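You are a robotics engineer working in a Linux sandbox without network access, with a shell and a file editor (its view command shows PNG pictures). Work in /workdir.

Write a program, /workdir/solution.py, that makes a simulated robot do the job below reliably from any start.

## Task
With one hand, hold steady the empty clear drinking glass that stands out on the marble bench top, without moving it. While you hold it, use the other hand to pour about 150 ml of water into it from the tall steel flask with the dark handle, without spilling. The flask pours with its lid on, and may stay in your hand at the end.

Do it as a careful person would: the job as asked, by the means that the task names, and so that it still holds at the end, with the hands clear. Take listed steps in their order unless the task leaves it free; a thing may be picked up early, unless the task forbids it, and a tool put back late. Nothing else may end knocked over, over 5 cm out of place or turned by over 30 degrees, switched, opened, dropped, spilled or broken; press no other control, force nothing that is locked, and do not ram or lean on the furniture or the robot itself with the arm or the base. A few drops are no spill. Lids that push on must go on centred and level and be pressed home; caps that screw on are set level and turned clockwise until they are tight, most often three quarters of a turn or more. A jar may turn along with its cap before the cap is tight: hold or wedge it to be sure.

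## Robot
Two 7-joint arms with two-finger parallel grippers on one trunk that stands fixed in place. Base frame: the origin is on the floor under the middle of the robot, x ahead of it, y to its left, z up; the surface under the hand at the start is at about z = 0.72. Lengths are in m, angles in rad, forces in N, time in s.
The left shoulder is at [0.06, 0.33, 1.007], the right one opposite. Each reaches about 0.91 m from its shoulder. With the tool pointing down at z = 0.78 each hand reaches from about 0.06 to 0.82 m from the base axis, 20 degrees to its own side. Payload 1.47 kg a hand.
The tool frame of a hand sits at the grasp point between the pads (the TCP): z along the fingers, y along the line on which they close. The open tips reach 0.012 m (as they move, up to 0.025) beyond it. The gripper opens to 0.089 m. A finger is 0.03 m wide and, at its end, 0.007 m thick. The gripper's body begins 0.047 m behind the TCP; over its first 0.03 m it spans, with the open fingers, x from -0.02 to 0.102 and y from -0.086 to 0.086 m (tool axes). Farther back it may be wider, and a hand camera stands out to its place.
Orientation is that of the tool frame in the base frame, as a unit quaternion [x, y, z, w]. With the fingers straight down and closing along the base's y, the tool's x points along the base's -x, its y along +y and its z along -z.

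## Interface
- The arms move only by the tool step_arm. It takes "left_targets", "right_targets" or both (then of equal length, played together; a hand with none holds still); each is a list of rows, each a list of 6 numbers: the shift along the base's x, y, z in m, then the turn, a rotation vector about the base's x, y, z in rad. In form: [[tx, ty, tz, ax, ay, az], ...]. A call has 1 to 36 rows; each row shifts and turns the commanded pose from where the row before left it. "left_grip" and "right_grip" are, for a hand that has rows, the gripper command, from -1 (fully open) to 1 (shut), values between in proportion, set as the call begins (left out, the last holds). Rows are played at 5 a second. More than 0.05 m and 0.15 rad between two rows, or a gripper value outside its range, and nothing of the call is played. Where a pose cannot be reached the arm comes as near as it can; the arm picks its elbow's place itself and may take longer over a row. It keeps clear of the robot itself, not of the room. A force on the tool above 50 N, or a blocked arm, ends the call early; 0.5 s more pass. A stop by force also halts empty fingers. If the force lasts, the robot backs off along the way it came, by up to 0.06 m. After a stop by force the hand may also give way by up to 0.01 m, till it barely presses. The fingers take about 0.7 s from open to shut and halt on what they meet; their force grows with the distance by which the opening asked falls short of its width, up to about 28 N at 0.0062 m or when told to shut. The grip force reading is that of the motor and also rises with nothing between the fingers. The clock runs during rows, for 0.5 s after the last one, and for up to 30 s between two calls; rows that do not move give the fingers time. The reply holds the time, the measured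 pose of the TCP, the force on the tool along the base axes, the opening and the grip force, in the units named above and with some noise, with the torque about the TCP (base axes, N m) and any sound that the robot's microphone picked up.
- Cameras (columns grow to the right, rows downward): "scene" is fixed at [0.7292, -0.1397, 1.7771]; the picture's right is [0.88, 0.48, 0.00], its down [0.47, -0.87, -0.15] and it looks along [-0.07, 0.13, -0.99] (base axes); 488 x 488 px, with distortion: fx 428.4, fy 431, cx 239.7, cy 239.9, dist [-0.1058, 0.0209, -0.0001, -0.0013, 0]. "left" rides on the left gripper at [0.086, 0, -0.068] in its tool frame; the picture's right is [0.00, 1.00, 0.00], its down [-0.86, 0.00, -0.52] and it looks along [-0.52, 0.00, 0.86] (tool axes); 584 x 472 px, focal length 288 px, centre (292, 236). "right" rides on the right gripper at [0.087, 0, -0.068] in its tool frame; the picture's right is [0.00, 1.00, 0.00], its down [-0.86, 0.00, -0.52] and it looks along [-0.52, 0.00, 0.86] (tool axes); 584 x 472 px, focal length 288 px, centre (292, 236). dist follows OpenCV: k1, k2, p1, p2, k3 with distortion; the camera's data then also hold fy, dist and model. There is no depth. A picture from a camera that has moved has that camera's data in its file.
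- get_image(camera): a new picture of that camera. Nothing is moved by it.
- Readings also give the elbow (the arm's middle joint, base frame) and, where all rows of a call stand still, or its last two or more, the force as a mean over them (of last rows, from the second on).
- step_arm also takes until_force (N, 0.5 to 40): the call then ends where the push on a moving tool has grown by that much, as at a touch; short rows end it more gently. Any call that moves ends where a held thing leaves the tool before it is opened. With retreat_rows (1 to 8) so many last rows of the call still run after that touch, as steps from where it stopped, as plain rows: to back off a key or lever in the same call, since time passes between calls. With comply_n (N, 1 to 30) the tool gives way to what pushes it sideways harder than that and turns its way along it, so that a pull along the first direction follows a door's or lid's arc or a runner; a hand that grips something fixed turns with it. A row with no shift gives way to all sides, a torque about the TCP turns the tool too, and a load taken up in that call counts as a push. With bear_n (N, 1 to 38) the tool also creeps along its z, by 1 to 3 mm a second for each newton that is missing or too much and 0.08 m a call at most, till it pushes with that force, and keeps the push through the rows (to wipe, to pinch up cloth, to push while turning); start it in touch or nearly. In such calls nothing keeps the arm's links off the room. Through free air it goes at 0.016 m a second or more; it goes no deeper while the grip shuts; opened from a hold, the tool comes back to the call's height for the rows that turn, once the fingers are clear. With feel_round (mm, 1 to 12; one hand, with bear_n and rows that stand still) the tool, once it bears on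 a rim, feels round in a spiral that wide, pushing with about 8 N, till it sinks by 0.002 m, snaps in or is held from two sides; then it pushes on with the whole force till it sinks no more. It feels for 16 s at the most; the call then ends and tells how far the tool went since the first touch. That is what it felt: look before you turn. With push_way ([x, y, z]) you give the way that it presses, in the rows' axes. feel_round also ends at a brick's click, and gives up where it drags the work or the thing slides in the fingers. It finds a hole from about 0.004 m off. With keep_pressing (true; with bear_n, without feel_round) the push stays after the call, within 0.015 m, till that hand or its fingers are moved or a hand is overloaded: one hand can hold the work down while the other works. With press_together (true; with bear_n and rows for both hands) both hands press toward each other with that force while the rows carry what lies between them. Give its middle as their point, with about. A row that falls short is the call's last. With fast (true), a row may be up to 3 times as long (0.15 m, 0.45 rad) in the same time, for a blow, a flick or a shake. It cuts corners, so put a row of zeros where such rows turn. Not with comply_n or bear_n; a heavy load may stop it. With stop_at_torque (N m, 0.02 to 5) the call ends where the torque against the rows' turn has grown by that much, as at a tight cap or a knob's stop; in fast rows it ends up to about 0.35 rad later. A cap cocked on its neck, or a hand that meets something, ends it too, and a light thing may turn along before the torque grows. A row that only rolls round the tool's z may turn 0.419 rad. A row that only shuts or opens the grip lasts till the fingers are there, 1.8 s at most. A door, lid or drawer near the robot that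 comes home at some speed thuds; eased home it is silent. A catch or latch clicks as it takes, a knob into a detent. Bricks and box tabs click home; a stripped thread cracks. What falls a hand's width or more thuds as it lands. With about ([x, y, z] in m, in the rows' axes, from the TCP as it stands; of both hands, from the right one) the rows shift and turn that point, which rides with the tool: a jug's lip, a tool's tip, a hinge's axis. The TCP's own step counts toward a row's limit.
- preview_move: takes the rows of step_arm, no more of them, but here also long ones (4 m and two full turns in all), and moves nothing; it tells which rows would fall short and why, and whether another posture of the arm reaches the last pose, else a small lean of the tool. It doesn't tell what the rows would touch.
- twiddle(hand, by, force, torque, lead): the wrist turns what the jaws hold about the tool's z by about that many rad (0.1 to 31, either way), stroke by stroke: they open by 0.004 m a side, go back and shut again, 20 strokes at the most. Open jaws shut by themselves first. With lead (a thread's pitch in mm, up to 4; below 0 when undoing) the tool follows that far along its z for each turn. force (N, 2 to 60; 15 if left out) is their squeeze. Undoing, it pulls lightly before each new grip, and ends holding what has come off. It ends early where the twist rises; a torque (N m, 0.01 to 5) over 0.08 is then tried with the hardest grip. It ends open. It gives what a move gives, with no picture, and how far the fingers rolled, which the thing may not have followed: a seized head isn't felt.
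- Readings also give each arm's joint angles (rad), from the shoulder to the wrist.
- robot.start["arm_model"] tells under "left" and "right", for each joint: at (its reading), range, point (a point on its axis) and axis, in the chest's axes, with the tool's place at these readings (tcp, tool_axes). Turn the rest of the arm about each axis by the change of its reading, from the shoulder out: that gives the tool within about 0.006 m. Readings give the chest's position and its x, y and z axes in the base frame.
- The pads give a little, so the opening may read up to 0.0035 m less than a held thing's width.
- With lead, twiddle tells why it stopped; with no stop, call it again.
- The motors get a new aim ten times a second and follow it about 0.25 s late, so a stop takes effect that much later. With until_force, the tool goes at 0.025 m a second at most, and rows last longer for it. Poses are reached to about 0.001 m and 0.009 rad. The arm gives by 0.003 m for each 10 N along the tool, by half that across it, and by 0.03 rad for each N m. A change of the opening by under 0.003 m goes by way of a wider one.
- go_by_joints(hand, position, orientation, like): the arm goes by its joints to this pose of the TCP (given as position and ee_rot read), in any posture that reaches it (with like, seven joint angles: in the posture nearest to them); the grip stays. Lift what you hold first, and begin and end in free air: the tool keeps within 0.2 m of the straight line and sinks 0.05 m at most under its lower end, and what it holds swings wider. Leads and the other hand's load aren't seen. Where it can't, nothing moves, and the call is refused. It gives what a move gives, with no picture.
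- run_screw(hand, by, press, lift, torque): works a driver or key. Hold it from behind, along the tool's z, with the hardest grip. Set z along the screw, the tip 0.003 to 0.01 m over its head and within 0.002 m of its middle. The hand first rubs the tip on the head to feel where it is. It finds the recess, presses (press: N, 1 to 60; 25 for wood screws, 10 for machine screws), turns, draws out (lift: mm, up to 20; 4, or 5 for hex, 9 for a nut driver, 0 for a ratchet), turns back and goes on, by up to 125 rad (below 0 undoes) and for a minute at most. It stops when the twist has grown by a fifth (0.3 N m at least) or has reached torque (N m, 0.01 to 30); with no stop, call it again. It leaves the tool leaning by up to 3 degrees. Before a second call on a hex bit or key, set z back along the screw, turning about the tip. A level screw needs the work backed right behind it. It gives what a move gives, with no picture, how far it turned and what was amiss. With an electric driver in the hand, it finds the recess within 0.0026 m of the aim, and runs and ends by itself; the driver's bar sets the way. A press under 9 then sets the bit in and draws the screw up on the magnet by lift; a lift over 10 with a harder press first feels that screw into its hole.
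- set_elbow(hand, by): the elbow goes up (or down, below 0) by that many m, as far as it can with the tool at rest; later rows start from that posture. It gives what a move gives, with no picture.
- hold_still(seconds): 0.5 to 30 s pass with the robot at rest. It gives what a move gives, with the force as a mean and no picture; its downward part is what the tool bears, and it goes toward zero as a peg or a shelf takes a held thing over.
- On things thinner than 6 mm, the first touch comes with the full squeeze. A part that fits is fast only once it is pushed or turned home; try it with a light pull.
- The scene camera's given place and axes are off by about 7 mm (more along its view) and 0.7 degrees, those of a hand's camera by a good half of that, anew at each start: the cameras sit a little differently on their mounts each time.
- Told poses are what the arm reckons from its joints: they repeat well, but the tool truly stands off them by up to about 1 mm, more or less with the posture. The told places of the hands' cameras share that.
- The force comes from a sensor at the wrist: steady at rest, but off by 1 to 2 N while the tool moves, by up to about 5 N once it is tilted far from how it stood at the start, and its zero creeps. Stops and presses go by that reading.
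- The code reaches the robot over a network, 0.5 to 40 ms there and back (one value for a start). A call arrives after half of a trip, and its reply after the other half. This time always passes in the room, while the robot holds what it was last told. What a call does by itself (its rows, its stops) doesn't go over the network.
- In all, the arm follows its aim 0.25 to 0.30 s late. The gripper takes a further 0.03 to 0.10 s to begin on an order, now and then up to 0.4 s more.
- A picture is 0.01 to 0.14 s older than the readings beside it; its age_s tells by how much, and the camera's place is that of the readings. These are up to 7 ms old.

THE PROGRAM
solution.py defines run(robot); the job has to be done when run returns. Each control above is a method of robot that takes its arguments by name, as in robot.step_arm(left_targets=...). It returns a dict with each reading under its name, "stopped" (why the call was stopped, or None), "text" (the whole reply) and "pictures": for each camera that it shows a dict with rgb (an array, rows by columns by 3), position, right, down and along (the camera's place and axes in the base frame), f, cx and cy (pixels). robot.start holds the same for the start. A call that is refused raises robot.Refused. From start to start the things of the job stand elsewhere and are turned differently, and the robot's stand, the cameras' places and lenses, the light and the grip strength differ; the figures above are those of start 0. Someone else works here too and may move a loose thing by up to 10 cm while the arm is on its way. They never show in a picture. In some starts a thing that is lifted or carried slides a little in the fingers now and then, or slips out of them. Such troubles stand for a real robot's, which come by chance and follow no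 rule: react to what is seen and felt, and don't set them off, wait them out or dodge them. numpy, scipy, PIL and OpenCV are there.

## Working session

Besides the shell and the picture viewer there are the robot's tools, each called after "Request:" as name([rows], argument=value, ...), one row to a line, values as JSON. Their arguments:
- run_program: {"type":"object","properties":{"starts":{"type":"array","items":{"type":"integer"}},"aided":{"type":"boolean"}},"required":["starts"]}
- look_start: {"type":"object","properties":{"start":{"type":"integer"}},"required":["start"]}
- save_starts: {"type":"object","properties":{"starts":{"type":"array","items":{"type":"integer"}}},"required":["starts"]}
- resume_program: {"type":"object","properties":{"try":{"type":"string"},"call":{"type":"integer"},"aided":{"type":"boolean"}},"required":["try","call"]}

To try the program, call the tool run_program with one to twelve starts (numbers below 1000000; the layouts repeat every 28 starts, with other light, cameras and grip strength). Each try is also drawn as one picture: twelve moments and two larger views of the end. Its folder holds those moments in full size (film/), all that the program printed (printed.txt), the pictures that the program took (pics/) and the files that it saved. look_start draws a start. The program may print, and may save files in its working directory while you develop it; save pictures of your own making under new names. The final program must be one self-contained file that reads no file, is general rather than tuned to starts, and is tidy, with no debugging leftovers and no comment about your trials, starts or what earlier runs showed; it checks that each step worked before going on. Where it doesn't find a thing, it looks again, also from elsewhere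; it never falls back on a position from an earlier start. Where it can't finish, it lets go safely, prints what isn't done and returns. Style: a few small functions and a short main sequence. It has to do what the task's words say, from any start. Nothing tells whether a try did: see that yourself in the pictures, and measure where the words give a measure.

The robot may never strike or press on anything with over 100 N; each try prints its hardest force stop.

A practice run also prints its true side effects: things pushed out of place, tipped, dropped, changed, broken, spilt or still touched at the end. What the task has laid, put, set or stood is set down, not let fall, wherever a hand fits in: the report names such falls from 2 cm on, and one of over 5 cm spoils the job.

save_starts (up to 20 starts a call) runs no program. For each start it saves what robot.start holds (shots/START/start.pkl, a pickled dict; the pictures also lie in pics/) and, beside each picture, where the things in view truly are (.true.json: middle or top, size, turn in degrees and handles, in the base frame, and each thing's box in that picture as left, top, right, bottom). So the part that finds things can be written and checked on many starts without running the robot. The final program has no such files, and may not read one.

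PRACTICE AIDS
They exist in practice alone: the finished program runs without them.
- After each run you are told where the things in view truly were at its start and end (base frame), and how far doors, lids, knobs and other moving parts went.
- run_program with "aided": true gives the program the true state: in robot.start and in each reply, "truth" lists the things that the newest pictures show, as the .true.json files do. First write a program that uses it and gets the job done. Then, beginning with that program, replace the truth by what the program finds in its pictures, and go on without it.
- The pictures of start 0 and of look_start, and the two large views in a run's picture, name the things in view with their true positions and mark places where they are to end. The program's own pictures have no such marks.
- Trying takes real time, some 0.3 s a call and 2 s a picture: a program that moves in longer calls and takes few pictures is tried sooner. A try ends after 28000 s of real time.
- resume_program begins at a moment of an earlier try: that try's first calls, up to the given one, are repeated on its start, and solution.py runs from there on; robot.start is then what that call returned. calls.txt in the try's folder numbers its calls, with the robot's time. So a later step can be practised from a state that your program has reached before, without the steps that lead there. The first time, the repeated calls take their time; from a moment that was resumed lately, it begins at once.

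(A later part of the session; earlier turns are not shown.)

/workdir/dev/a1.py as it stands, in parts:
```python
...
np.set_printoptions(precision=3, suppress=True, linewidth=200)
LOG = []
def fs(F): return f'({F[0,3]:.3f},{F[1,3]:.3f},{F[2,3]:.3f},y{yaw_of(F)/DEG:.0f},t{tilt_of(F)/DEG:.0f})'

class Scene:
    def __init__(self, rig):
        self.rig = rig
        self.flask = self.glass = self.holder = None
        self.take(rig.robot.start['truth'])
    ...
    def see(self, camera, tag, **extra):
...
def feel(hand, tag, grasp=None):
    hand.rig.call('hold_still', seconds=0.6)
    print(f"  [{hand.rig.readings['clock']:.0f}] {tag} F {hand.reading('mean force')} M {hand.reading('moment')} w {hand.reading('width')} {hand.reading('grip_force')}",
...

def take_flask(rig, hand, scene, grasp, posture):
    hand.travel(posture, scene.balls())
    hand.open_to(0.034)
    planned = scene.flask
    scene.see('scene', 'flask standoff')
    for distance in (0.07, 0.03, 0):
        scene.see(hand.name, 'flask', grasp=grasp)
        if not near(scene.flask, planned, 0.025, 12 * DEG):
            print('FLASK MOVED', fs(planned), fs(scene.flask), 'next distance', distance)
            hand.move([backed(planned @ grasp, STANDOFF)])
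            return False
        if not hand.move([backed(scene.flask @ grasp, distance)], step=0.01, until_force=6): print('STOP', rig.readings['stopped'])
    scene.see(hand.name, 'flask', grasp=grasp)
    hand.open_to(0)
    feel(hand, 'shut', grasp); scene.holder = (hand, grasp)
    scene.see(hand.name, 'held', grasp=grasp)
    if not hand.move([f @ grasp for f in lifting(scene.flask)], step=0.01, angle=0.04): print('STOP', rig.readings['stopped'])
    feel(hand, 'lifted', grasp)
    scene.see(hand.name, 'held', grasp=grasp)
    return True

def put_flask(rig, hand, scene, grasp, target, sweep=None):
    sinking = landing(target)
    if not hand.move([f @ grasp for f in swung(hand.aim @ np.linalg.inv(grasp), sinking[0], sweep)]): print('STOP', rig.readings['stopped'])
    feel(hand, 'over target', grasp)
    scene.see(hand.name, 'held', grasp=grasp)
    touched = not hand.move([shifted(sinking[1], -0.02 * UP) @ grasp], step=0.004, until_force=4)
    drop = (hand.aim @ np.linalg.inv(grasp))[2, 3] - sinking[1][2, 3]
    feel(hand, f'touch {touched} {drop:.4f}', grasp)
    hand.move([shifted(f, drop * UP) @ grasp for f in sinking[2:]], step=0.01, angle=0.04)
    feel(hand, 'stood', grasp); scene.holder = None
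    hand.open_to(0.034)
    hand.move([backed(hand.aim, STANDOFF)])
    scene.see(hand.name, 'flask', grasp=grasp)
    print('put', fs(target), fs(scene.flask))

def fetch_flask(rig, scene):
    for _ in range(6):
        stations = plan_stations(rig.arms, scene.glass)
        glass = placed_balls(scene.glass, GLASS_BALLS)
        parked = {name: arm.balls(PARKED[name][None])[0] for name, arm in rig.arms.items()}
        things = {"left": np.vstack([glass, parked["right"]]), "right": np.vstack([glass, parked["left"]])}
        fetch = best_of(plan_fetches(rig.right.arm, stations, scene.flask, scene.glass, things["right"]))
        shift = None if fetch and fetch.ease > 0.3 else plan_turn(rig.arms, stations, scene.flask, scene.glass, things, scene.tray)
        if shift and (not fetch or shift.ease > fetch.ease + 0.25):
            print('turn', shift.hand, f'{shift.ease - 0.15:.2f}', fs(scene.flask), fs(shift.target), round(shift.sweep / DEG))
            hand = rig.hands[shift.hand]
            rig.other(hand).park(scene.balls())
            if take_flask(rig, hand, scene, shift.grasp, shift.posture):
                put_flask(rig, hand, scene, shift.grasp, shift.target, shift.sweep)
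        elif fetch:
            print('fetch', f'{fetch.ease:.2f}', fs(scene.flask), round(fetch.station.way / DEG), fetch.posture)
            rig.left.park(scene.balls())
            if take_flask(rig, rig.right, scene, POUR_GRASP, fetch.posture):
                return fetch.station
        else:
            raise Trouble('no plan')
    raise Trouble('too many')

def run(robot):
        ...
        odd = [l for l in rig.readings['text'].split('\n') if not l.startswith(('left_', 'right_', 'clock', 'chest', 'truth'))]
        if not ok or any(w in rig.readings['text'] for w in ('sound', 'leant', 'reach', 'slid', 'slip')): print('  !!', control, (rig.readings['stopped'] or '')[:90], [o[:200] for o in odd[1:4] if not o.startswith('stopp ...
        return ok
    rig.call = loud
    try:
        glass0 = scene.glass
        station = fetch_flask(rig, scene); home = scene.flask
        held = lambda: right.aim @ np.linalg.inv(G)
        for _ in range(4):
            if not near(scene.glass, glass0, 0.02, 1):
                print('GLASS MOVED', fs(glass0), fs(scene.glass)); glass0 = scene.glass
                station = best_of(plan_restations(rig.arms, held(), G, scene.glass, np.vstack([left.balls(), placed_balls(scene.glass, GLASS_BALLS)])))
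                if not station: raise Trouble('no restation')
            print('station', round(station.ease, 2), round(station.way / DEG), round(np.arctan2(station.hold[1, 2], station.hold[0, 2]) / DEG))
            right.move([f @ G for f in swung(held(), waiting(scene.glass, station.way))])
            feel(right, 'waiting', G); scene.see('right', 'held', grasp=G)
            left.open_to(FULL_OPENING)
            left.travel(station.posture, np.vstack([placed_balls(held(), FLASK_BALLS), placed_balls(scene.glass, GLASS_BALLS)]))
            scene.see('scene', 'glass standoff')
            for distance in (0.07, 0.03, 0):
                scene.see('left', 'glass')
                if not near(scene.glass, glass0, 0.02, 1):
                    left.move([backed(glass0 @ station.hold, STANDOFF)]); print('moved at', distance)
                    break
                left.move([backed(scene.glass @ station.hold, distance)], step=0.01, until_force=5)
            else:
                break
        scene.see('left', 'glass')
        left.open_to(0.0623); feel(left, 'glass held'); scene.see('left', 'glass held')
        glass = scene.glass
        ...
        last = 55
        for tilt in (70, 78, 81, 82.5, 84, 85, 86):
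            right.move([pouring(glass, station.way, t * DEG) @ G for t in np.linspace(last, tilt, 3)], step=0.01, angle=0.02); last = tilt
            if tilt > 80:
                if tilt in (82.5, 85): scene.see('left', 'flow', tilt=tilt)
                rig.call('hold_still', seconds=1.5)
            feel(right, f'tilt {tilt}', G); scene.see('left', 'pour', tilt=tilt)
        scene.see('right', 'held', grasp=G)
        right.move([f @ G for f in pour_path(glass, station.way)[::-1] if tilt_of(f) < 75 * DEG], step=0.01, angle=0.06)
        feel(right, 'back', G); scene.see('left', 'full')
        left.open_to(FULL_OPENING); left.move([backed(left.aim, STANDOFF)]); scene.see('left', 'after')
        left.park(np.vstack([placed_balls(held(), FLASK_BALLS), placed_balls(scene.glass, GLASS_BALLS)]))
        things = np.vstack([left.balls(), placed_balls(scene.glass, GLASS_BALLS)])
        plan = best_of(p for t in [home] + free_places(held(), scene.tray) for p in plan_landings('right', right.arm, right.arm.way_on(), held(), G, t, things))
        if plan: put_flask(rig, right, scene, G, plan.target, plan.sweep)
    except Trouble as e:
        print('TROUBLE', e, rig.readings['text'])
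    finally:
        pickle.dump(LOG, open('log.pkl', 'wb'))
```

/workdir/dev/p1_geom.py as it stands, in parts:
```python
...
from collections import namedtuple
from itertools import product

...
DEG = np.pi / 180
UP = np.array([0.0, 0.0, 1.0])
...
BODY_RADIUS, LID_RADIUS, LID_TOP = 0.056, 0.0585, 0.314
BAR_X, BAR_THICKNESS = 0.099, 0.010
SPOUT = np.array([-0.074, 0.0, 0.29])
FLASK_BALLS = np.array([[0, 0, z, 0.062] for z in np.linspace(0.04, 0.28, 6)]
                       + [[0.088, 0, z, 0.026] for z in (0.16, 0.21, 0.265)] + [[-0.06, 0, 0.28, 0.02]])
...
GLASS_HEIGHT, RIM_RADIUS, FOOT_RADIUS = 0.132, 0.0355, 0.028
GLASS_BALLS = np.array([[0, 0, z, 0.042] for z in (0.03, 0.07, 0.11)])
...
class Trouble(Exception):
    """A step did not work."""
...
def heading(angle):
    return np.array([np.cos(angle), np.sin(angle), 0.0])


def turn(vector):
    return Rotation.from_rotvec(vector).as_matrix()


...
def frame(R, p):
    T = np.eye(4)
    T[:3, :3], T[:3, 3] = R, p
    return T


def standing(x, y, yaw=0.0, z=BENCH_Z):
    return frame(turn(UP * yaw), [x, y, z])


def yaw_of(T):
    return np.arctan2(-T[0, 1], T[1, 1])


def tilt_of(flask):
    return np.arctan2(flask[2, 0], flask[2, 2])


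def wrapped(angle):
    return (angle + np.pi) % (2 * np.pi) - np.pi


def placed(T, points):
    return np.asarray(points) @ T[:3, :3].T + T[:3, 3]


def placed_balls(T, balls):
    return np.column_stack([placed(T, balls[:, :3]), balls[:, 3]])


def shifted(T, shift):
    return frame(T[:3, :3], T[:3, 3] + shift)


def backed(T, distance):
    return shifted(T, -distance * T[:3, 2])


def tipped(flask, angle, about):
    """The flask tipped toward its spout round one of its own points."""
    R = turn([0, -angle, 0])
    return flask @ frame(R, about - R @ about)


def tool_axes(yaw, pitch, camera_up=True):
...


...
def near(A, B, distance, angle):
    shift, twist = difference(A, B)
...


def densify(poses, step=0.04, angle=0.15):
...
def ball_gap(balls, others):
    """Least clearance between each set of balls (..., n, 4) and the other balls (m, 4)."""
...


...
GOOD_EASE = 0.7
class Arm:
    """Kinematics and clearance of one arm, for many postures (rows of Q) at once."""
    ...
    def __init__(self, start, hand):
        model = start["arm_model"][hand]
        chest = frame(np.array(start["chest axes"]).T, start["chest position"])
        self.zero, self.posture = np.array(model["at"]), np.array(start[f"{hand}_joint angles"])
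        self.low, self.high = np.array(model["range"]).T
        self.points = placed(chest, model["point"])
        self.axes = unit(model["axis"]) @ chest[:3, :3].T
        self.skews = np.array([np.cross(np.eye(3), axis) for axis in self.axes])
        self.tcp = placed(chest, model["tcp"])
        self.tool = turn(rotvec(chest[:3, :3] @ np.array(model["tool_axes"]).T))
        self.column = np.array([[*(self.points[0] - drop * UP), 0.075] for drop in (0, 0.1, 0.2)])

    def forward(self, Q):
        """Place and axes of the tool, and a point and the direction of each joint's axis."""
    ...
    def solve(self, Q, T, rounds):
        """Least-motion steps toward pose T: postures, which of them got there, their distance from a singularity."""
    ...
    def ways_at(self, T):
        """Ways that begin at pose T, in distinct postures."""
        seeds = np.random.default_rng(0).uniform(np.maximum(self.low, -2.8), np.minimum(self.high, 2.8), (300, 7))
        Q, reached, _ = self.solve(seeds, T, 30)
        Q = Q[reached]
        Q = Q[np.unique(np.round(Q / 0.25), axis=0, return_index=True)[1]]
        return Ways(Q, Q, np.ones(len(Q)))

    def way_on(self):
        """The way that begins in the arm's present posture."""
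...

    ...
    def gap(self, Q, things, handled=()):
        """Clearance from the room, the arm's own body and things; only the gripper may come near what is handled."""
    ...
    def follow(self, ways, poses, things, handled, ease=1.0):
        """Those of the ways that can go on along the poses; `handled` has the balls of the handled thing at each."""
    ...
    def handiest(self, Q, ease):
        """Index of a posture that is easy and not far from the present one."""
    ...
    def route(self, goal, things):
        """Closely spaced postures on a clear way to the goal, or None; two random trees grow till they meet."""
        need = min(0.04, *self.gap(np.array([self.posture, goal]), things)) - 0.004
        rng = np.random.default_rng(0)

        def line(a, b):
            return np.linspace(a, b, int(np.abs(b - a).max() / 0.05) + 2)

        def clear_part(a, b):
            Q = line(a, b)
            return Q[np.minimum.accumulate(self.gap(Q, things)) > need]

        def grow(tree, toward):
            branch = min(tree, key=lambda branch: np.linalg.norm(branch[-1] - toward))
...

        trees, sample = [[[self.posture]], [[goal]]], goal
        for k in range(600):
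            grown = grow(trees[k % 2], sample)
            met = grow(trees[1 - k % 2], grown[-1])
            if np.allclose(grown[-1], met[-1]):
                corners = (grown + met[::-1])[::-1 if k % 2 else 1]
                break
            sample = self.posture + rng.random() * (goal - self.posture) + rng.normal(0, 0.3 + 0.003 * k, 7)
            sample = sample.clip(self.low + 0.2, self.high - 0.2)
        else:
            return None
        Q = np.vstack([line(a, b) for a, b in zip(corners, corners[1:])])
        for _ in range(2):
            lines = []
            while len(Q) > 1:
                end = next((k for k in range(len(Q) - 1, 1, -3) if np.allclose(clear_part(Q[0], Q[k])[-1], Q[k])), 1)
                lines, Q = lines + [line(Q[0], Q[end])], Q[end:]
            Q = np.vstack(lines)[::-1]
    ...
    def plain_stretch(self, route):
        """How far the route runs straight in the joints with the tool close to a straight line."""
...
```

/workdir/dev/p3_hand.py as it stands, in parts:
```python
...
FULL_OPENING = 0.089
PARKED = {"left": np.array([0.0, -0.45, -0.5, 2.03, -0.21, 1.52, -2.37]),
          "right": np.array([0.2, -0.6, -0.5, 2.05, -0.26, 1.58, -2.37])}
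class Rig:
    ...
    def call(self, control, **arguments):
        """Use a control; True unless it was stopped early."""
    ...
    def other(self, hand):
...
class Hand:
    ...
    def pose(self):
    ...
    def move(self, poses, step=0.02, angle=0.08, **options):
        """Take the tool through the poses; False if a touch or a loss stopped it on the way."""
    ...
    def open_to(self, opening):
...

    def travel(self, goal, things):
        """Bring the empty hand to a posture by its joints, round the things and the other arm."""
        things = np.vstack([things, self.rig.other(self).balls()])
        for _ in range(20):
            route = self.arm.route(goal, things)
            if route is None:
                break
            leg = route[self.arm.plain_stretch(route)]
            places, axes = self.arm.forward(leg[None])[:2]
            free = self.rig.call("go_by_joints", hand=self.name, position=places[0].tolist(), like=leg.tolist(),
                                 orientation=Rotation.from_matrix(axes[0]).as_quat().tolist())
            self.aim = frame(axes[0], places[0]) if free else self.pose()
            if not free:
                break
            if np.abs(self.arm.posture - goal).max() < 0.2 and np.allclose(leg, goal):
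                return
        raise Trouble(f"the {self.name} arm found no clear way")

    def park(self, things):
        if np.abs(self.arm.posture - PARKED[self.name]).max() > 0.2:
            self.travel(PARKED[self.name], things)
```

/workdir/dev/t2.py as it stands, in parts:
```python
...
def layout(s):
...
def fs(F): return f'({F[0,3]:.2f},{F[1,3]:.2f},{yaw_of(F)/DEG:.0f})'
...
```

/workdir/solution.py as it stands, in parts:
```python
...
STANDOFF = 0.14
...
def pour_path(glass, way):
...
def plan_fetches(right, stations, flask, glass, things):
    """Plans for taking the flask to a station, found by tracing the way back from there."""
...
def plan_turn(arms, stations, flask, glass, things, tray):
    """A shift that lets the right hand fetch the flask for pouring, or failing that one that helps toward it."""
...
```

```bash
cd /workdir/dev; python - <<'EOF'
s=open('p1_geom.py').read()
s=s.replace('''        seeds = np.random.default_rng(0).uniform(np.maximum(self.low, -2.8), np.minimum(self.high, 2.8), (300, 7))
        Q, reached, _ = self.solve(seeds, T, 30)
        Q = Q[reached]
''','''        seeds = self.chance.uniform(np.maximum(self.low, -2.8), np.minimum(self.high, 2.8), (300, 7))
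        Q, reached, _ = self.solve(np.vstack([self.posture, seeds]), T, 30)
        for missed in self.missed:
            reached &= np.abs(Q - missed).max(1) > 0.4
        Q = Q[reached]
''')
s=s.replace('''        self.low, self.high =''','''        self.chance = np.random.default_rng(0)
        self.missed = []  # postures that the arm would not take
        self.low, self.high =''')
s=s.replace("        rng = np.random.default_rng(0)\n\n        def line","\n        def line")
s=s.replace('''            sample = self.posture + rng.random() * (goal - self.posture) + rng.normal(0, 0.3 + 0.003 * k, 7)
            sample = sample.clip(self.low + 0.2, self.high - 0.2)
''','''            sample = self.chance.normal(self.posture + self.chance.random() * (goal - self.posture), 0.3 + 0.003 * k)
            sample = sample.clip(self.low + 0.2, self.high - 0.2)
''')
open('p1_geom.py','w').write(s)
EOF
cat > p2_plan.py <<'EOF'


# ---------------------------------------------------------------- planning

FRONT_EDGE, MIDDLE = np.array([-0.052, 0.0, 0.0]), np.array([0.0, 0.0, 0.15])
CARRY_TILT = 20 * DEG  # tipped this far, the flask hangs firmly in the fingers
FIRST_TILT, LAST_TILT = 55 * DEG, 95 * DEG  # the range of tilts with the spout over the glass
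TRAVEL_Z = 1.14  # joint moves begin and end this high, over everything on the bench
TRAY_HALF = np.array([0.16, 0.125])
HANDY_YAW, HANDY_SPOT = -105 * DEG, np.array([0.58, -0.26])  # round here the flask is easy to fetch

Station = namedtuple("Station", "ease grasp posture balls way")  # the left hand's hold, and the heading of the spout
Fetch = namedtuple("Fetch", "ease hand grasp posture station")
Shift = namedtuple("Shift", "ease hand grasp posture target sweep")


def handle_grasp(side, height, pitch=0.0):
    """The tool in the flask's frame, coming from one side with a finger through the loop."""
    return backed(frame(tool_axes(side * 90 * DEG, pitch), [BAR_X, 0, height]), 0.013 + 0.02 * pitch)


def glass_grasp(yaw):
    """The tool in the glass's frame; its camera hangs below it and sees the water from the side."""
    return backed(frame(tool_axes(yaw, 25 * DEG, camera_up=False), [0, 0, 0.093]), 0.010)


POUR_GRASP = handle_grasp(1, 0.198)
TURN_GRASPS = [(hand, handle_grasp(side, 0.225, pitch * DEG)) for pitch in (0, 15)
               for hand, side in (("right", -1), ("right", 1), ("left", -1), ("left", 1))]


def approach(pose):
    """The way to a grasp: high up, a far look, a near look, the grasp itself."""
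    far = shifted(backed(pose, 0.14), 0.06 * UP)
    return [shifted(far, (TRAVEL_Z - far[2, 3]) * UP), far, backed(pose, 0.075), pose]


def lifting(flask):
    """Poses of the flask as it is leant on its front edge and then raised."""
    leaning = tipped(flask, CARRY_TILT / 2, FRONT_EDGE)
    return densify([flask, leaning], angle=0.09) + [shifted(tipped(leaning, CARRY_TILT / 2, MIDDLE), 0.04 * UP)]


def landing(flask):
    """Poses of the flask as it is lowered onto its front edge and then stood up."""
    leaning = [tipped(flask, part * CARRY_TILT, FRONT_EDGE) for part in np.linspace(1, 0, 5)]
    return [shifted(leaning[0], 0.04 * UP)] + leaning


def pouring(glass, way, tilt):
    """Pose of the flask with its spout just over the glass and pointing along the heading `way`."""
    R = turn(UP * (way + np.pi)) @ turn([0, -tilt, 0])
    height = GLASS_HEIGHT + 0.021 + 0.1 * max(0, 72 * DEG - tilt)
    return frame(R, glass[:3, 3] + height * UP - 0.009 * heading(way) - R @ SPOUT)


def waiting(glass, way):
    """Pose of the flask beside the glass, before and after pouring."""
    return shifted(pouring(glass, way, 40 * DEG), 0.03 * UP - 0.11 * heading(way))


def swung(A, B, sweep=None):
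    """Poses of the flask from A to B, turning by `sweep` about the vertical and never leaning sideways."""
    sweep = wrapped(yaw_of(B) - yaw_of(A)) if sweep is None else sweep
    tilt = tilt_of(B) - tilt_of(A)
    a, b = placed(A, MIDDLE), placed(B, MIDDLE)
    poses = []
    for part in np.linspace(0, 1, int(max(np.linalg.norm(b - a) / 0.05, abs(sweep) / 0.17, abs(tilt) / 0.17)) + 2):
        R = turn(UP * sweep * part) @ A[:3, :3] @ turn([0, -tilt * part, 0])
        poses.append(frame(R, a + (b - a) * part - R @ MIDDLE))
    return poses


def carry(arm, ways, flasks, grasp, things, ease=1.0):
    """Arm.follow for a hand that takes the flask through these poses."""
    if not len(ways.ease):
        return ways
    balls = np.array([placed_balls(flask, FLASK_BALLS) for flask in flasks])
    stretch = max(np.linalg.norm((placed(flask, MIDDLE) - arm.points[0])[:2]) for flask in flasks)
    ease = min(ease, ball_gap(balls, things).min() / 0.02, max(0.2, (0.9 - stretch) / 0.05))
    return arm.follow(ways, [flask @ grasp for flask in flasks], things, balls, ease)


def reach(arm, ways, poses, things, handled):
    """Arm.follow for an empty hand near a thing that stands still."""
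    return arm.follow(ways, densify(poses, step=0.06), things, repeat(handled))


def best_of(plans):
    """The first plan that is easy enough, else the easiest, else None."""
    best = None
    for plan in plans:
        if best is None or plan.ease > best.ease:
            best = plan
            if best.ease >= GOOD_EASE:
                break
    return best


def plan_stations(left, glass):
    """Stations at the glass, in the order of preference."""
    holds, stations = {}, []
    for yaw in range(-60, 16, 15):
        poses = approach(glass @ glass_grasp(yaw * DEG))
        holds[yaw] = reach(left, left.ways_at(poses[0]), poses, (), placed_balls(glass, GLASS_BALLS))
    for way, yaw in ((90, -15), (105, -15), (75, -30), (90, -30), (105, 0), (90, 0), (75, -15), (120, 0),
                     (60, -45), (105, 15), (75, -45), (60, -30), (120, 15), (45, -60)):
        ways = holds[yaw]
        if len(ways.ease):
            balls = left.balls(ways.last)
            elbow_out = balls[:, 2:6, 1].mean(1)
            k = left.handiest(ways.first, ways.ease.clip(0, GOOD_EASE) + 0.5 * (elbow_out - elbow_out.max()))
            stations.append(Station(ways.ease[k], glass_grasp(yaw * DEG), ways.first[k], balls[k], way * DEG))
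    return sorted(stations, key=lambda station: -min(station.ease, GOOD_EASE))


def plan_pickup(arm, flask, grasp, things):
    """Ways from high above the handle to the lifted flask."""
    poses = approach(flask @ grasp)
    ways = reach(arm, arm.ways_at(poses[0]), poses, things, placed_balls(flask, FLASK_BALLS))
    return carry(arm, ways, lifting(flask), grasp, things)


def plan_pours(right, ways, flask, grasp, glass, stations, things):
    """Plans for taking the lifted flask to each station and tipping it there."""
    for station in stations if len(ways.ease) else ():
        tipping = [waiting(glass, station.way)] + [pouring(glass, station.way, t) for t in (FIRST_TILT, LAST_TILT)]
        beside = carry(right, ways, swung(flask, tipping[0]), grasp, things)
        poured = carry(right, beside, densify(tipping), grasp, station.balls, station.ease)
        if len(poured.ease):
            k = right.handiest(poured.first, poured.ease)
            yield Fetch(poured.ease[k], "right", grasp, poured.first[k], station)


def plan_fetch(right, flask, glass, stations, things):
    ways = plan_pickup(right, flask, POUR_GRASP, things)
    return best_of(plan_pours(right, ways, lifting(flask)[-1], POUR_GRASP, glass, stations, things))


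def free_places(flask, tray):
    """Poses in which the flask could be stood on the bench, clear of the tray; the nearest first."""
    spots = [(x, y) for x in (0.42, 0.5, 0.58, 0.66, 0.74) for y in (-0.12, -0.2, -0.28, -0.36, -0.44)
             if np.linalg.norm((np.abs((x, y) - tray) - TRAY_HALF).clip(0)) > BODY_RADIUS + 0.025]
    places = [standing(x, y, yaw * DEG) for x, y in spots for yaw in range(-180, 180, 15)]
    return sorted(places, key=lambda place: abs(wrapped(yaw_of(place) - yaw_of(flask)))
                  + 2 * np.linalg.norm(place[:3, 3] - flask[:3, 3]))


def plan_landings(arm, ways, flask, grasp, target, things):
    """Plans for standing the lifted flask at the target and leaving it."""
    sinking, least = landing(target), wrapped(yaw_of(target) - yaw_of(flask))
    for sweep in (least, least - np.copysign(2 * np.pi, least)):
        if abs(sweep) < 220 * DEG:
            landed = carry(arm, ways, swung(flask, sinking[0], sweep) + sinking[1:], grasp, things)
            gone = reach(arm, landed, approach(target @ grasp)[::-1], things, placed_balls(target, FLASK_BALLS))
            if len(gone.ease):
                k = arm.handiest(gone.first, gone.ease)
                yield Shift(gone.ease[k], arm.name, grasp, gone.first[k], target, sweep)


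def plan_shift(arms, flask, glass, stations, things, tray):
    """A shift after which the right hand can fetch the flask, or failing that one that helps toward it."""
    pickups = [(arms[hand], grasp, plan_pickup(arms[hand], flask, grasp, things[hand])) for hand, grasp in TURN_GRASPS]

    def shift_to(target):
        return best_of(shift for arm, grasp, ways in pickups if len(ways.ease)
                       for shift in plan_landings(arm, ways, lifting(flask)[-1], grasp, target, things[arm.name]))

    def with_fetch(shifts):
        best = 0
        for shift in filter(None, shifts):
            fetch = shift.ease > best and plan_fetch(arms["right"], shift.target, glass, stations[:8], things["right"])
            if fetch:
                best = max(best, min(shift.ease, fetch.ease))
                yield shift._replace(ease=min(shift.ease, fetch.ease) + 0.15)

    def away(pose):
        return abs(wrapped(yaw_of(pose) - HANDY_YAW)) + 4 * np.linalg.norm(pose[:2, 3] - HANDY_SPOT)

    places = free_places(flask, tray)
    handy = [place for place in places if abs(wrapped(yaw_of(place) - HANDY_YAW)) < 95 * DEG]
    better = sorted((place for place in places if away(place) < away(flask) - 0.3), key=away)
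    return (best_of(with_fetch(map(shift_to, handy)))
            or next((shift for shift in map(shift_to, better) if shift and shift.ease > 0.15), None))
EOF
python - <<'EOF'
s=open('p1_geom.py').read()
s=s.replace("from itertools import product","from itertools import repeat")
s=s.replace('''        self.zero, self.posture =''','''        self.name = hand
        self.zero, self.posture =''')
open('p1_geom.py','w').write(s)
s=open('p3_hand.py').read()
a=s.index('    def travel(self')
s=s[:a]+'''    def travel(self, goal, things):
        """Bring the empty hand to a posture by its joints, well round the things; False if it isn't reached."""
        things, part = np.vstack([things + (0, 0, 0, 0.05), self.rig.other(self).balls()]), 1.0
        for _ in range(12):
            route = self.arm.route(goal, things)
            if route is None:
                break
            leg = route[max(1, int(part * self.arm.plain_stretch(route)))]
            places, axes = self.arm.forward(leg[None])[:2]
            try:
                free = self.rig.call("go_by_joints", hand=self.name, position=places[0].tolist(), like=leg.tolist(),
                                     orientation=Rotation.from_matrix(axes[0]).as_quat().tolist())
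            except Trouble:
                part = self.arm.chance.uniform(0.2, 0.7)
                continue
            self.aim, part = frame(axes[0], places[0]) if free else self.pose(), 1.0
            if not free:
                raise Trouble(f"the {self.name} arm met something")
            if np.allclose(leg, goal):
                if np.abs(self.arm.posture - goal).max() < 0.25:
                    return True
                break
        self.arm.missed.append(goal)
        return False

    def park(self, things):
        parked = self.arm.forward(PARKED[self.name][None])[0][0]
        if np.linalg.norm(self.pose()[:3, 3] - parked) > 0.05:
            self.travel(PARKED[self.name], things)
'''
open('p3_hand.py','w').write(s)
EOF
cat p1_geom.py p2_plan.py p3_hand.py > lib.py
cat > t4.py <<'EOF'
from t2 import *
def trial(st,F,G,tray,name):
    arms={h:Arm(st,h) for h in('left','right')}
    gb=placed_balls(G,GLASS_BALLS)
    pb={h:arms[h].balls(PARKED[h][None])[0] for h in arms}
    things={'left':np.vstack([gb,pb['right']]),'right':np.vstack([gb,pb['left']])}
    for h in arms: arms[h].posture=PARKED[h]
    t=time.time(); S=plan_stations(arms['left'],G)
    print(name,fs(F),G[:2,3],end=' ')
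    def rt(h,b,th):
        t0=time.time(); r=arms[h].route(b,th+(0,0,0,0.05))
        if r is None: return 'NOROUTE'
        n=0;L=len(r);z=arms[h].forward(r)[0][:,2].min()
        while len(r)>1: r=r[arms[h].plain_stretch(r):]; n+=1
        return f'{L}/{n}/z{z:.2f}'
    for k in range(3):
        fb=placed_balls(F,FLASK_BALLS)
        f=plan_fetch(arms['right'],F,G,S,things['right'])
        print('fetch',f and f'{f.ease:.2f} {f.station.way/DEG:.0f}',end=' ')
        p=None if f and f.ease>=0.3 else plan_shift(arms,F,G,S,things,tray)
        if p and (not f or p.ease>f.ease+0.25):
            print(f'| turn {p.ease-0.15:.2f} {p.hand} {p.sweep/DEG:.0f} {fs(p.target)}',rt(p.hand,p.posture,np.vstack([gb,fb])),end=' '); F=p.target
        elif f: print(rt('right',f.posture,np.vstack([gb,fb])),rt('left',f.station.posture,gb),end=' '); break
        else: print('FAIL',end=' '); break
    print(f'{time.time()-t:.1f}s',flush=True)
if __name__=='__main__':
  for s in range(int(sys.argv[1]),28,2):
    st,F,G=layout(s); trial(st,F,G,G[:2,3]+(0.011,0.007),s)
EOF
(OMP_NUM_THREADS=1 timeout 570 python t4.py 0 > o0.txt 2>&1 &  OMP_NUM_THREADS=1 timeout 570 python t4.py 1 > o1.txt 2>&1; wait); cat o0.txt o1.txt | sort -n
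```

```text
0 (0.75,-0.15,-107) [0.85 0.08] fetch 0.86 90 56/2/z1.12 60/3/z1.10 0.6s
1 (0.62,-0.19,31) [0.74 0.04] fetch None | turn 0.78 left -46 (0.50,-0.20,-15) 52/2/z1.10 fetch 0.90 120 52/3/z0.85 34/2/z1.10 2.0s
2 (0.77,-0.17,-148) [0.79 0.13] fetch 0.74 105 77/3/z0.94 87/2/z1.10 0.6s
3 (0.68,-0.25,-64) [0.69 0.01] fetch 0.87 105 54/4/z0.78 42/2/z1.10 0.7s
4 (0.68,-0.29,-177) [0.51 0.08] fetch 0.37 90 85/2/z1.13 48/3/z1.10 0.8s
5 (0.55,-0.13,-6) [0.55 0.08] fetch 0.20 120 | turn 0.73 right -9 (0.58,-0.12,-15) 32/1/z1.13 fetch 0.73 120 32/1/z1.13 51/2/z1.10 1.8s
6 (0.63,-0.18,114) [0.64 0.08] fetch None | turn 0.59 right 51 (0.50,-0.28,165) 56/2/z1.13 fetch 0.69 75 82/2/z1.12 34/2/z1.10 3.0s
7 (0.67,-0.23,-72) [0.74 0.07] fetch 0.87 105 54/4/z0.80 32/2/z1.10 0.7s
8 (0.68,-0.31,128) [ 0.74 -0.07] fetch None | turn 0.73 right 37 (0.58,-0.36,165) 41/2/z1.11 fetch 0.73 75 83/2/z1.13 35/2/z1.10 1.8s
9 (0.78,-0.27,55) [0.61 0.03] fetch None | turn 0.88 right -70 (0.42,-0.36,-15) 78/3/z1.01 fetch 0.84 120 22/1/z1.13 23/2/z1.10 3.0s
10 (0.56,-0.33,44) [0.54 0.08] fetch None | turn 0.74 left -59 (0.50,-0.20,-15) 52/2/z1.10 fetch 0.75 120 26/1/z1.13 50/2/z1.10 2.7s
11 (0.62,-0.16,156) [0.72 0.08] fetch None | turn 0.72 left 9 (0.50,-0.28,165) 38/2/z1.10 fetch 0.72 75 84/2/z1.11 98/2/z1.10 2.3s
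12 (0.82,-0.17,55) [0.72 0.08] fetch None | turn 0.20 left -70 (0.50,-0.20,-15) 56/3/z1.10 fetch 0.81 120 52/3/z0.85 30/2/z1.10 6.7s
13 (0.62,-0.27,-133) [ 0.74 -0.04] fetch 0.82 90 64/3/z1.13 33/2/z1.10 0.5s
14 (0.61,-0.24,55) [0.61 0.03] fetch None | turn 0.88 left -70 (0.50,-0.20,-15) 57/3/z1.09 fetch 0.90 120 26/1/z1.13 23/2/z1.10 2.2s
15 (0.60,-0.15,-53) [0.78 0.08] fetch 0.86 105 57/3/z0.82 34/2/z1.10 0.6s
16 (0.69,-0.24,41) [0.69 0.04] fetch None | turn 0.71 left -56 (0.50,-0.20,-15) 44/2/z1.10 fetch 0.75 105 62/3/z0.91 45/2/z1.10 2.3s
17 (0.72,-0.22,-71) [0.8  0.08] fetch 0.87 105 57/3/z0.98 35/2/z1.10 0.6s
18 (0.62,-0.29,-176) [0.57 0.08] fetch 0.74 90 86/2/z1.12 33/2/z1.10 0.5s
19 (0.61,-0.25,-87) [0.77 0.03] fetch 0.20 120 | turn 0.58 right -3 (0.66,-0.28,-90) 69/2/z1.12 fetch 0.57 90 69/4/z1.09 43/2/z1.10 1.8s
20 (0.82,-0.13,116) [0.62 0.13] fetch None | turn 0.75 right 49 (0.58,-0.36,165) 53/2/z1.13 fetch 0.72 90 84/2/z1.13 70/2/z1.10 2.6s
21 (0.66,-0.33,-74) [ 0.74 -0.12] fetch 0.50 75 61/2/z1.13 36/3/z1.10 0.8s
22 (0.67,-0.29,154) [0.69 0.06] fetch None | turn 0.74 right 11 (0.58,-0.36,165) 20/1/z1.13 fetch 0.74 75 83/2/z1.13 43/2/z1.10 1.9s
23 (0.76,-0.13,171) [0.6  0.08] fetch None | turn 0.82 right 9 (0.58,-0.28,-180) 33/1/z1.13 fetch 0.82 75 87/2/z1.13 74/2/z1.10 3.2s
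24 (0.64,-0.32,-74) [0.67 0.03] fetch 0.71 105 61/2/z1.13 40/2/z1.10 0.4s
25 (0.64,-0.21,137) [0.69 0.06] fetch None | turn 0.74 right 28 (0.50,-0.28,165) 32/1/z1.12 fetch 0.74 75 82/3/z1.10 41/2/z1.10 2.5s
26 (0.64,-0.26,-64) [0.78 0.08] fetch 0.87 105 67/3/z0.85 35/2/z1.10 0.6s
27 (0.73,-0.24,114) [0.78 0.03] fetch None | turn 0.71 right 51 (0.58,-0.36,165) 54/2/z1.13 fetch 0.80 75 83/2/z1.13 51/3/z1.10 1.9s
```

```bash
cd /workdir/dev; python - <<'EOF'
s=open('p1_geom.py').read()
s=s.replace('''        need = min(0.04, *self.gap(np.array([self.posture, goal]), things)) - 0.004
''','''        ends = np.array([self.posture, goal])
        need, floor = min(0.04, *self.gap(ends, things)) - 0.004, self.forward(ends)[0][:, 2].min() - 0.1
''')
s=s.replace('''            return Q[np.minimum.accumulate(self.gap(Q, things)) > need]
''','''            return Q[np.logical_and.accumulate((self.gap(Q, things) > need) & (self.forward(Q)[0][:, 2] > floor))]
''')
open('p1_geom.py','w').write(s)
EOF
cat p1_geom.py p2_plan.py p3_hand.py > lib.py
cat > t7.py <<'EOF'
from t4 import *
rng=np.random.default_rng(int(sys.argv[1]))
for s in (1,3,7,15,26) if sys.argv[1]=='0' else ():
    st,F,G=layout(s); trial(st,F,G,G[:2,3]+(0.011,0.007),s)
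for k in range(45):
    s=rng.integers(28); st,F,G=layout(s); tray=G[:2,3]+(0.011,0.007)
    while True:
        d=heading(rng.uniform(0,7))*rng.uniform(0.03,0.1); F2=standing(*(F[:3,3]+d)[:2],rng.uniform(-np.pi,np.pi))
        if np.linalg.norm((np.abs(F2[:2,3]-tray)-TRAY_HALF+0.01).clip(0))>0.06: break
    G2=shifted(G,heading(rng.uniform(0,7))*rng.uniform(0,0.07)*(k%2))
    trial(st,F2,G2,tray,f'r{s}')
EOF
(OMP_NUM_THREADS=1 timeout 570 python t7.py 0 > o0.txt 2>&1 &  OMP_NUM_THREADS=1 timeout 570 python t7.py 1 > o1.txt 2>&1; wait); head -5 o0.txt; cat o0.txt o1.txt | wc -l;  cat o0.txt o1.txt | grep -E "FAIL|NOROUTE|turn.*turn|turn 0.[0-2]|turn -|Error|fetch 0.[0-2][0-9] [0-9]+ [0-9]"
```

```text
1 (0.62,-0.19,31) [0.74 0.04] fetch None | turn 0.78 left -46 (0.50,-0.20,-15) 52/2/z1.10 fetch 0.90 120 61/4/z1.11 34/2/z1.10 1.8s
3 (0.68,-0.25,-64) [0.69 0.01] fetch 0.87 105 54/4/z1.04 42/2/z1.10 0.7s
7 (0.67,-0.23,-72) [0.74 0.07] fetch 0.87 105 57/4/z1.05 32/2/z1.10 0.7s
15 (0.60,-0.15,-53) [0.78 0.08] fetch 0.86 105 61/4/z1.06 34/2/z1.10 0.7s
26 (0.64,-0.26,-64) [0.78 0.08] fetch 0.87 105 56/4/z1.04 35/2/z1.10 0.7s
95
r17 (0.69,-0.30,16) [0.86 0.1 ] fetch None FAIL 0.6s
r16 (0.64,-0.27,-5) [0.69 0.04] fetch None FAIL 0.6s
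r4 (0.69,-0.25,29) [0.49 0.12] fetch None | turn 0.23 right -44 (0.42,-0.44,-15) 77/2/z1.11 fetch 0.09 120 | turn 0.56 right -45 (0.74,-0.12,-60) 26/2/z1.13 fetch 0.52 120 62/2/z1.13 23/1/z1.10 46.1s
r10 (0.51,-0.34,109) [0.54 0.08] fetch None FAIL 0.6s
r21 (0.62,-0.37,-31) [ 0.74 -0.12] fetch None FAIL 0.7s
r22 (0.72,-0.26,19) [0.65 0.01] fetch None FAIL 0.6s
r4 (0.71,-0.30,-49) [0.55 0.1 ] fetch None FAIL 0.7s
r7 (0.62,-0.20,-4) [0.78 0.1 ] fetch None | turn 0.07 right -116 (0.74,-0.20,-120) 50/1/z1.13 fetch 0.88 105 59/2/z1.13 77/2/z1.10 12.8s
r26 (0.66,-0.30,-38) [0.78 0.08] fetch None FAIL 0.6s
r3 (0.75,-0.27,-1) [0.69 0.01] fetch None FAIL 0.6s
r15 (0.63,-0.19,-5) [0.83 0.12] fetch None | turn 0.19 right -55 (0.74,-0.20,-60) 35/1/z1.13 fetch 0.63 105 63/2/z1.13 54/3/z1.10 14.0s
r18 (0.65,-0.31,-45) [0.54 0.12] fetch None FAIL 0.7s
r24 (0.62,-0.40,-57) [0.67 0.03] fetch None FAIL 0.6s
r21 (0.58,-0.34,122) [ 0.75 -0.14] fetch None | turn 0.22 right 43 (0.50,-0.36,165) 103/3/z1.13 fetch 0.74 60 85/2/z1.13 36/3/z1.10 13.6s
r8 (0.70,-0.35,-39) [ 0.73 -0.01] fetch None FAIL 0.7s
r10 (0.47,-0.29,-108) [0.58 0.11] fetch None | turn 0.15 left -27 (0.42,-0.20,-135) 86/3/z1.10 fetch 0.71 90 90/1/z1.13 48/1/z1.10 7.4s
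r22 (0.66,-0.34,-43) [0.69 0.06] fetch None FAIL 0.7s
r12 (0.84,-0.10,-18) [0.72 0.08] fetch None FAIL 0.6s
```

```bash
cd /workdir/dev; python - <<'EOF'
s=open('a1.py').read()
s=s.replace("LOG = []\n","""LOG = []
import builtins
VERBOSE = []
def print(*a):
    line = ' '.join(map(str, a)); VERBOSE.append(line)
    if any(w in line for w in ('MOVED', 'TROUBLE', 'STOP', 'sound', 'MISSED', 'SLID')): builtins.print(line[:170])
""")
a=s.index('def take_flask'); b=s.index('def put_flask')
s=s[:a]+'''def take_flask(rig, hand, scene, grasp, posture):
    planned = scene.flask
    if not hand.travel(posture, scene.balls()):
        print('MISSED', posture, hand.arm.posture); return False
    hand.open_to(0.034)
    scene.see('scene', 'flask entry')
    for k in (1, 2, 3):
        if not near(scene.flask, planned, 0.025, 12 * DEG):
            print('FLASK MOVED', fs(planned), fs(scene.flask), 'before', k)
            hand.move(approach(planned @ grasp)[:k][::-1])
            return False
        if not hand.move([approach(scene.flask @ grasp)[k]], **({'step': 0.01, 'until_force': 6} if k == 3 else {})): print('STOP', rig.readings['stopped'])
        scene.see(hand.name, f'flask {k}', grasp=grasp)
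    hand.open_to(0)
    feel(hand, 'shut', grasp); scene.holder = (hand, grasp)
    scene.see(hand.name, 'held', grasp=grasp)
    if not hand.move([f @ grasp for f in lifting(scene.flask)], step=0.01, angle=0.04): print('STOP', rig.readings['stopped'])
    feel(hand, 'lifted', grasp)
    scene.see(hand.name, 'held', grasp=grasp)
    return True

'''+s[b:]
s=s.replace('''    hand.move([backed(hand.aim, STANDOFF)])
    scene.see(hand.name, 'flask', grasp=grasp)
''','''    way = approach(hand.aim)[::-1]
    hand.move(way[1:3])
    scene.see(hand.name, 'flask 1', grasp=grasp)
    hand.move(way[3:])
''')
s=s.replace("plan_stations(rig.arms, scene.glass)","plan_stations(rig.left.arm, scene.glass)")
s=s.replace('best_of(plan_fetches(rig.right.arm, stations, scene.flask, scene.glass, things["right"]))','plan_fetch(rig.right.arm, scene.flask, scene.glass, stations, things["right"])')
s=s.replace("plan_turn(rig.arms, stations, scene.flask, scene.glass, things, scene.tray)","plan_shift(rig.arms, scene.flask, scene.glass, stations, things, scene.tray)")
a=s.index("        for _ in range(4):\n            if not near(scene.glass"); b=s.index("        scene.see('left', 'glass')\n        left.open_to(0.0623)")
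s=s[:a]+'''        for k in range(5):
            if k or not near(scene.glass, glass0, 0.02, 1):
                if not near(scene.glass, glass0, 0.02, 1): print('GLASS MOVED', fs(glass0), fs(scene.glass))
                glass0 = scene.glass
                plan = best_of(plan_pours(right.arm, right.arm.way_on(), held(), G, scene.glass, plan_stations(left.arm, scene.glass), np.vstack([left.balls(), placed_balls(scene.glass, GLASS_BALLS)])))
                if not plan: raise Trouble('no restation')
                station = plan.station
            print('station', round(station.ease, 2), round(station.way / DEG), round(np.arctan2(station.grasp[1, 2], station.grasp[0, 2]) / DEG))
            if not right.move([f @ G for f in swung(held(), waiting(scene.glass, station.way))]): print('STOP', rig.readings['stopped'])
            feel(right, 'waiting', G); scene.see('right', 'held', grasp=G)
            left.open_to(FULL_OPENING)
            if not left.travel(station.posture, np.vstack([placed_balls(held(), FLASK_BALLS), placed_balls(scene.glass, GLASS_BALLS)])):
                print('MISSED', station.posture, left.arm.posture); continue
            scene.see('scene', 'glass entry')
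            for j in (1, 2, 3):
                if not near(scene.glass, glass0, 0.02, 1):
                    left.move(approach(glass0 @ station.grasp)[:j][::-1]); print('GLASS MOVED before', j)
                    break
                left.move([approach(scene.glass @ station.grasp)[j]], **({'step': 0.01, 'until_force': 5} if j == 3 else {}))
                scene.see('left', f'glass {j}')
            else:
                break
'''+s[b:].replace("        scene.see('left', 'glass')\n","",1)
s=s.replace("right.move([f @ G for f in pour_path(glass, station.way)[::-1] if tilt_of(f) < 75 * DEG]","right.move([f @ G for f in (pouring(glass, station.way, 72 * DEG), pouring(glass, station.way, FIRST_TILT), waiting(glass, station.way))]")
s=s.replace("left.move([backed(left.aim, STANDOFF)]); scene.see('left', 'after')","way = approach(left.aim)[::-1]; left.move(way[1:3]); scene.see('left', 'after'); left.move(way[3:])")
s=s.replace("plan_landings('right', right.arm,","plan_landings(right.arm,")
s=s.replace("        pickle.dump(LOG","        open('verbose.txt', 'w').write('\\n'.join(VERBOSE))\n        pickle.dump(LOG")
s=s.replace("print('TROUBLE', e, rig.readings['text'])","print('TROUBLE', e); print(rig.readings['text'])")
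open('a1.py','w').write(s)
EOF
cat p1_geom.py p2_plan.py p3_hand.py a1.py > ../solution.py; python -m pyflakes ../solution.py 2>&1 | head
```

```text
python3.13: No module named pyflakes
```

Request:
run_program(starts=[31,35,38,39,41,42,43,44,45,46,47,48], aided=true)

```text
start 31: the program ran to its end; ended at 122 s after 88 calls; force stops 0; side effects: none; picture: runs/013_start31/film.png
truly, at the start (base frame, m): drinking glass middle [0.686, 0.015, 0.79], turned -90.0 degrees; steel flask middle [0.689, -0.267, 0.866], turned -64.0 degrees; flask lid middle [0.682, -0.253, 1.012], turned -64.0 degrees
truly, at the end (base frame, m): drinking glass middle [0.687, 0.014, 0.79], turned -91.0 degrees; steel flask middle [0.688, -0.263, 0.866], turned -64.0 degrees; flask lid middle [0.681, -0.249, 1.012], turned -64.0 degrees
MISSED [-0.836  0.214  0.24   2.203 -1.2   -1.201  0.647] [ 0.398  0.45  -1.152  2.157 -1.002 -1.548  0.871]

start 35: the program ran to its end; ended at 121 s after 88 calls; force stops 0; side effects: none; picture: runs/013_start35/film.png
truly, at the start (base frame, m): drinking glass middle [0.736, 0.071, 0.79], turned -90.0 degrees; steel flask middle [0.678, -0.246, 0.866], turned -72.0 degrees; flask lid middle [0.673, -0.231, 1.012], turned -72.0 degrees
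truly, at the end (base frame, m): drinking glass middle [0.736, 0.071, 0.79], turned -90.0 degrees; steel flask middle [0.677, -0.241, 0.866], turned -73.0 degrees; flask lid middle [0.672, -0.227, 1.012], turned -73.0 degrees

start 38: the program ran to its end; ended at 98 s after 63 calls; force stops 0; side effects: none; picture: runs/013_start38/film.png
truly, at the start (base frame, m): drinking glass middle [0.536, 0.081, 0.79], turned -90.0 degrees; steel flask middle [0.567, -0.316, 0.866], turned 44.0 degrees; flask lid middle [0.556, -0.327, 1.012], turned 44.0 degrees; white tray middle [0.547, 0.088, 0.729], turned -90.0 degrees
truly, at the end (base frame, m): drinking glass middle [0.536, 0.081, 0.79], turned -90.0 degrees; steel flask middle [0.435, -0.118, 0.866], turned -17.0 degrees; flask lid middle [0.42, -0.113, 1.012], turned -17.0 degrees
truly, parts that move: right dressing table drawer slides from 0 (shut) to 280 (open) mm: 0 at the start, 0 to 0 on the way, 0 at the end
MISSED [ 1.437 -1.424 -1.348  1.98   0.134  1.008 -1.401] [ 1.382 -0.922 -1.562  1.937  0.7    1.21  -1.798]
MISSED [-1.712  1.389  1.78   1.978  0.179  1.013 -1.434] [-1.751  1.129  1.679  1.958  0.485  1.094 -1.648]
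MISSED [-1.977  1.35   1.919  2.445  0.359  0.759 -1.504] [-2.091  1.04   1.934  2.41   0.744  0.922 -1.791]
MISSED [-1.867  1.665  1.907  2.455 -0.134  0.722 -1.132] [-2.077  1.075  1.932  2.414  0.709  0.899 -1.765]
TROUBLE too many

start 39: the program ran to its end; ended at 172 s after 113 calls; force stops 0; side effects: none; picture: runs/013_start39/film.png
truly, at the start (base frame, m): drinking glass middle [0.718, 0.081, 0.79], turned -90.0 degrees; steel flask middle [0.61, -0.155, 0.866], turned 156.0 degrees; flask lid middle [0.624, -0.161, 1.012], turned 156.0 degrees
truly, at the end (base frame, m): drinking glass middle [0.719, 0.07, 0.79], turned -87.0 degrees; steel flask middle [0.496, -0.263, 0.866], turned 157.0 degrees; flask lid middle [0.51, -0.27, 1.012], turned 157.0 degrees
truly, parts that move: right dressing table drawer slides from 0 (shut) to 280 (open) mm: 0 at the start, 0 to 0 on the way, 0 at the end

start 41: the program ran to its end; ended at 116 s after 87 calls; force stops 0; side effects: none; picture: runs/013_start41/film.png
truly, at the start (base frame, m): drinking glass middle [0.736, -0.04, 0.79], turned -90.0 degrees; steel flask middle [0.606, -0.279, 0.866], turned -133.0 degrees; flask lid middle [0.617, -0.267, 1.012], turned -133.0 degrees
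truly, at the end (base frame, m): drinking glass middle [0.736, -0.04, 0.79], turned -90.0 degrees; steel flask middle [0.739, -0.292, 0.866], turned -105.0 degrees; flask lid middle [0.743, -0.277, 1.012], turned -105.0 degrees

start 42: the program ran to its end; ended at 178 s after 120 calls; force stops 0; side effects: none; picture: runs/013_start42/film.png
truly, at the start (base frame, m): drinking glass middle [0.613, 0.031, 0.79], turned -90.0 degrees; steel flask middle [0.616, -0.227, 0.866], turned 55.0 degrees; flask lid middle [0.607, -0.24, 1.012], turned 55.0 degrees
truly, at the end (base frame, m): drinking glass middle [0.613, 0.031, 0.79], turned -90.0 degrees; steel flask middle [0.509, -0.201, 0.866], turned -16.0 degrees; flask lid middle [0.494, -0.197, 1.012], turned -16.0 degrees
MISSED [ 1.435 -1.433 -1.344  1.984  0.125  1.007 -1.394] [ 1.381 -0.927 -1.559  1.937  0.698  1.206 -1.798]

start 43: the program ran to its end; ended at 127 s after 88 calls; force stops 0; side effects: none; picture: runs/013_start43/film.png
truly, at the start (base frame, m): drinking glass middle [0.778, 0.081, 0.79], turned -90.0 degrees; steel flask middle [0.611, -0.158, 0.866], turned -53.0 degrees; flask lid middle [0.602, -0.146, 1.012], turned -53.0 degrees
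truly, at the end (base frame, m): drinking glass middle [0.777, 0.08, 0.79], turned -90.0 degrees; steel flask middle [0.612, -0.151, 0.866], turned -55.0 degrees; flask lid middle [0.603, -0.138, 1.012], turned -55.0 degrees

start 44: the program ran to its end; ended at 121 s after 73 calls; force stops 0; side effects: none; picture: runs/013_start44/film.png
truly, at the start (base frame, m): drinking glass middle [0.686, 0.041, 0.79], turned -90.0 degrees; steel flask middle [0.7, -0.232, 0.866], turned 41.0 degrees; flask lid middle [0.688, -0.242, 1.012], turned 41.0 degrees
truly, at the end (base frame, m): drinking glass middle [0.686, 0.041, 0.79], turned -90.0 degrees; steel flask middle [0.434, -0.121, 0.866], turned -16.0 degrees; flask lid middle [0.419, -0.117, 1.012], turned -16.0 degrees
truly, parts that move: right dressing table drawer slides from 0 (shut) to 280 (open) mm: 0 at the start, 0 to 0 on the way, 0 at the end
MISSED [-1.699  1.435  1.797  1.98   0.121  1.003 -1.392] [-1.747  1.155  1.693  1.963  0.452  1.077 -1.625]
MISSED [ 1.426 -1.352 -1.376  1.977  0.224  1.017 -1.467] [ 1.388 -0.916 -1.564  1.934  0.705  1.208 -1.798]
MISSED [-1.903  1.524  1.903  2.43   0.091  0.749 -1.307] [-1.997  1.248  1.909  2.409  0.487  0.833 -1.604]
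MISSED [ 1.219 -1.465 -1.238  2.427  0.18   0.758 -1.375] [ 1.08  -1.065 -1.23   2.388  0.705  0.929 -1.768]
TROUBLE too many

start 45: the program ran to its end; ended at 125 s after 91 calls; force stops 0; side effects: none; picture: runs/013_start45/film.png
truly, at the start (base frame, m): drinking glass middle [0.8, 0.081, 0.79], turned -90.0 degrees; steel flask middle [0.729, -0.239, 0.866], turned -71.0 degrees; flask lid middle [0.724, -0.224, 1.012], turned -71.0 degrees
truly, at the end (base frame, m): drinking glass middle [0.8, 0.081, 0.79], turned -90.0 degrees; steel flask middle [0.729, -0.235, 0.866], turned -72.0 degrees; flask lid middle [0.724, -0.22, 1.012], turned -72.0 degrees
truly, parts that move: right dressing table drawer slides from 0 (shut) to 280 (open) mm: 0 at the start, 0 to 0 on the way, 0 at the end

start 46: the program ran to its end; ended at 121 s after 86 calls; force stops 0; side effects: none; picture: runs/013_start46/film.png
truly, at the start (base frame, m): drinking glass middle [0.571, 0.081, 0.79], turned -90.0 degrees; steel flask middle [0.6, -0.292, 0.866], turned -176.0 degrees; flask lid middle [0.616, -0.291, 1.012], turned -176.0 degrees; white tray middle [0.582, 0.088, 0.729], turned -90.0 degrees
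truly, at the end (base frame, m): drinking glass middle [0.571, 0.082, 0.79], turned -90.0 degrees; steel flask middle [0.745, -0.131, 0.866], turned -107.0 degrees; flask lid middle [0.749, -0.117, 1.012], turned -107.0 degrees

start 47: the program ran to its end; ended at 172 s after 118 calls; force stops 0; side effects: none; picture: runs/013_start47/film.png
truly, at the start (base frame, m): drinking glass middle [0.773, 0.031, 0.79], turned -90.0 degrees; steel flask middle [0.611, -0.27, 0.866], turned -87.0 degrees; flask lid middle [0.61, -0.254, 1.012], turned -87.0 degrees
truly, at the end (base frame, m): drinking glass middle [0.773, 0.031, 0.79], turned -90.0 degrees; steel flask middle [0.746, -0.29, 0.866], turned -76.0 degrees; flask lid middle [0.742, -0.275, 1.012], turned -76.0 degrees
MISSED [ 0.826 -1.391 -0.867  2.772 -1.822  0.587  1.022] [ 0.508 -1.052 -0.754  2.726 -1.843  0.176  1.229]

start 48: the program ran to its end; ended at 181 s after 117 calls; force stops 0; side effects: none; picture: runs/013_start48/film.png
truly, at the start (base frame, m): drinking glass middle [0.619, 0.131, 0.79], turned -90.0 degrees; steel flask middle [0.809, -0.115, 0.866], turned 116.0 degrees; white tray middle [0.63, 0.138, 0.729], turned -90.0 degrees
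truly, at the end (base frame, m): drinking glass middle [0.619, 0.131, 0.79], turned -90.0 degrees; steel flask middle [0.57, -0.357, 0.866], turned 166.0 degrees; flask lid middle [0.585, -0.361, 1.012], turned 166.0 degrees
truly, parts that move: right dressing table drawer slides from 0 (shut) to 280 (open) mm: 0 at the start, 0 to 0 on the way, 0 at the end
```

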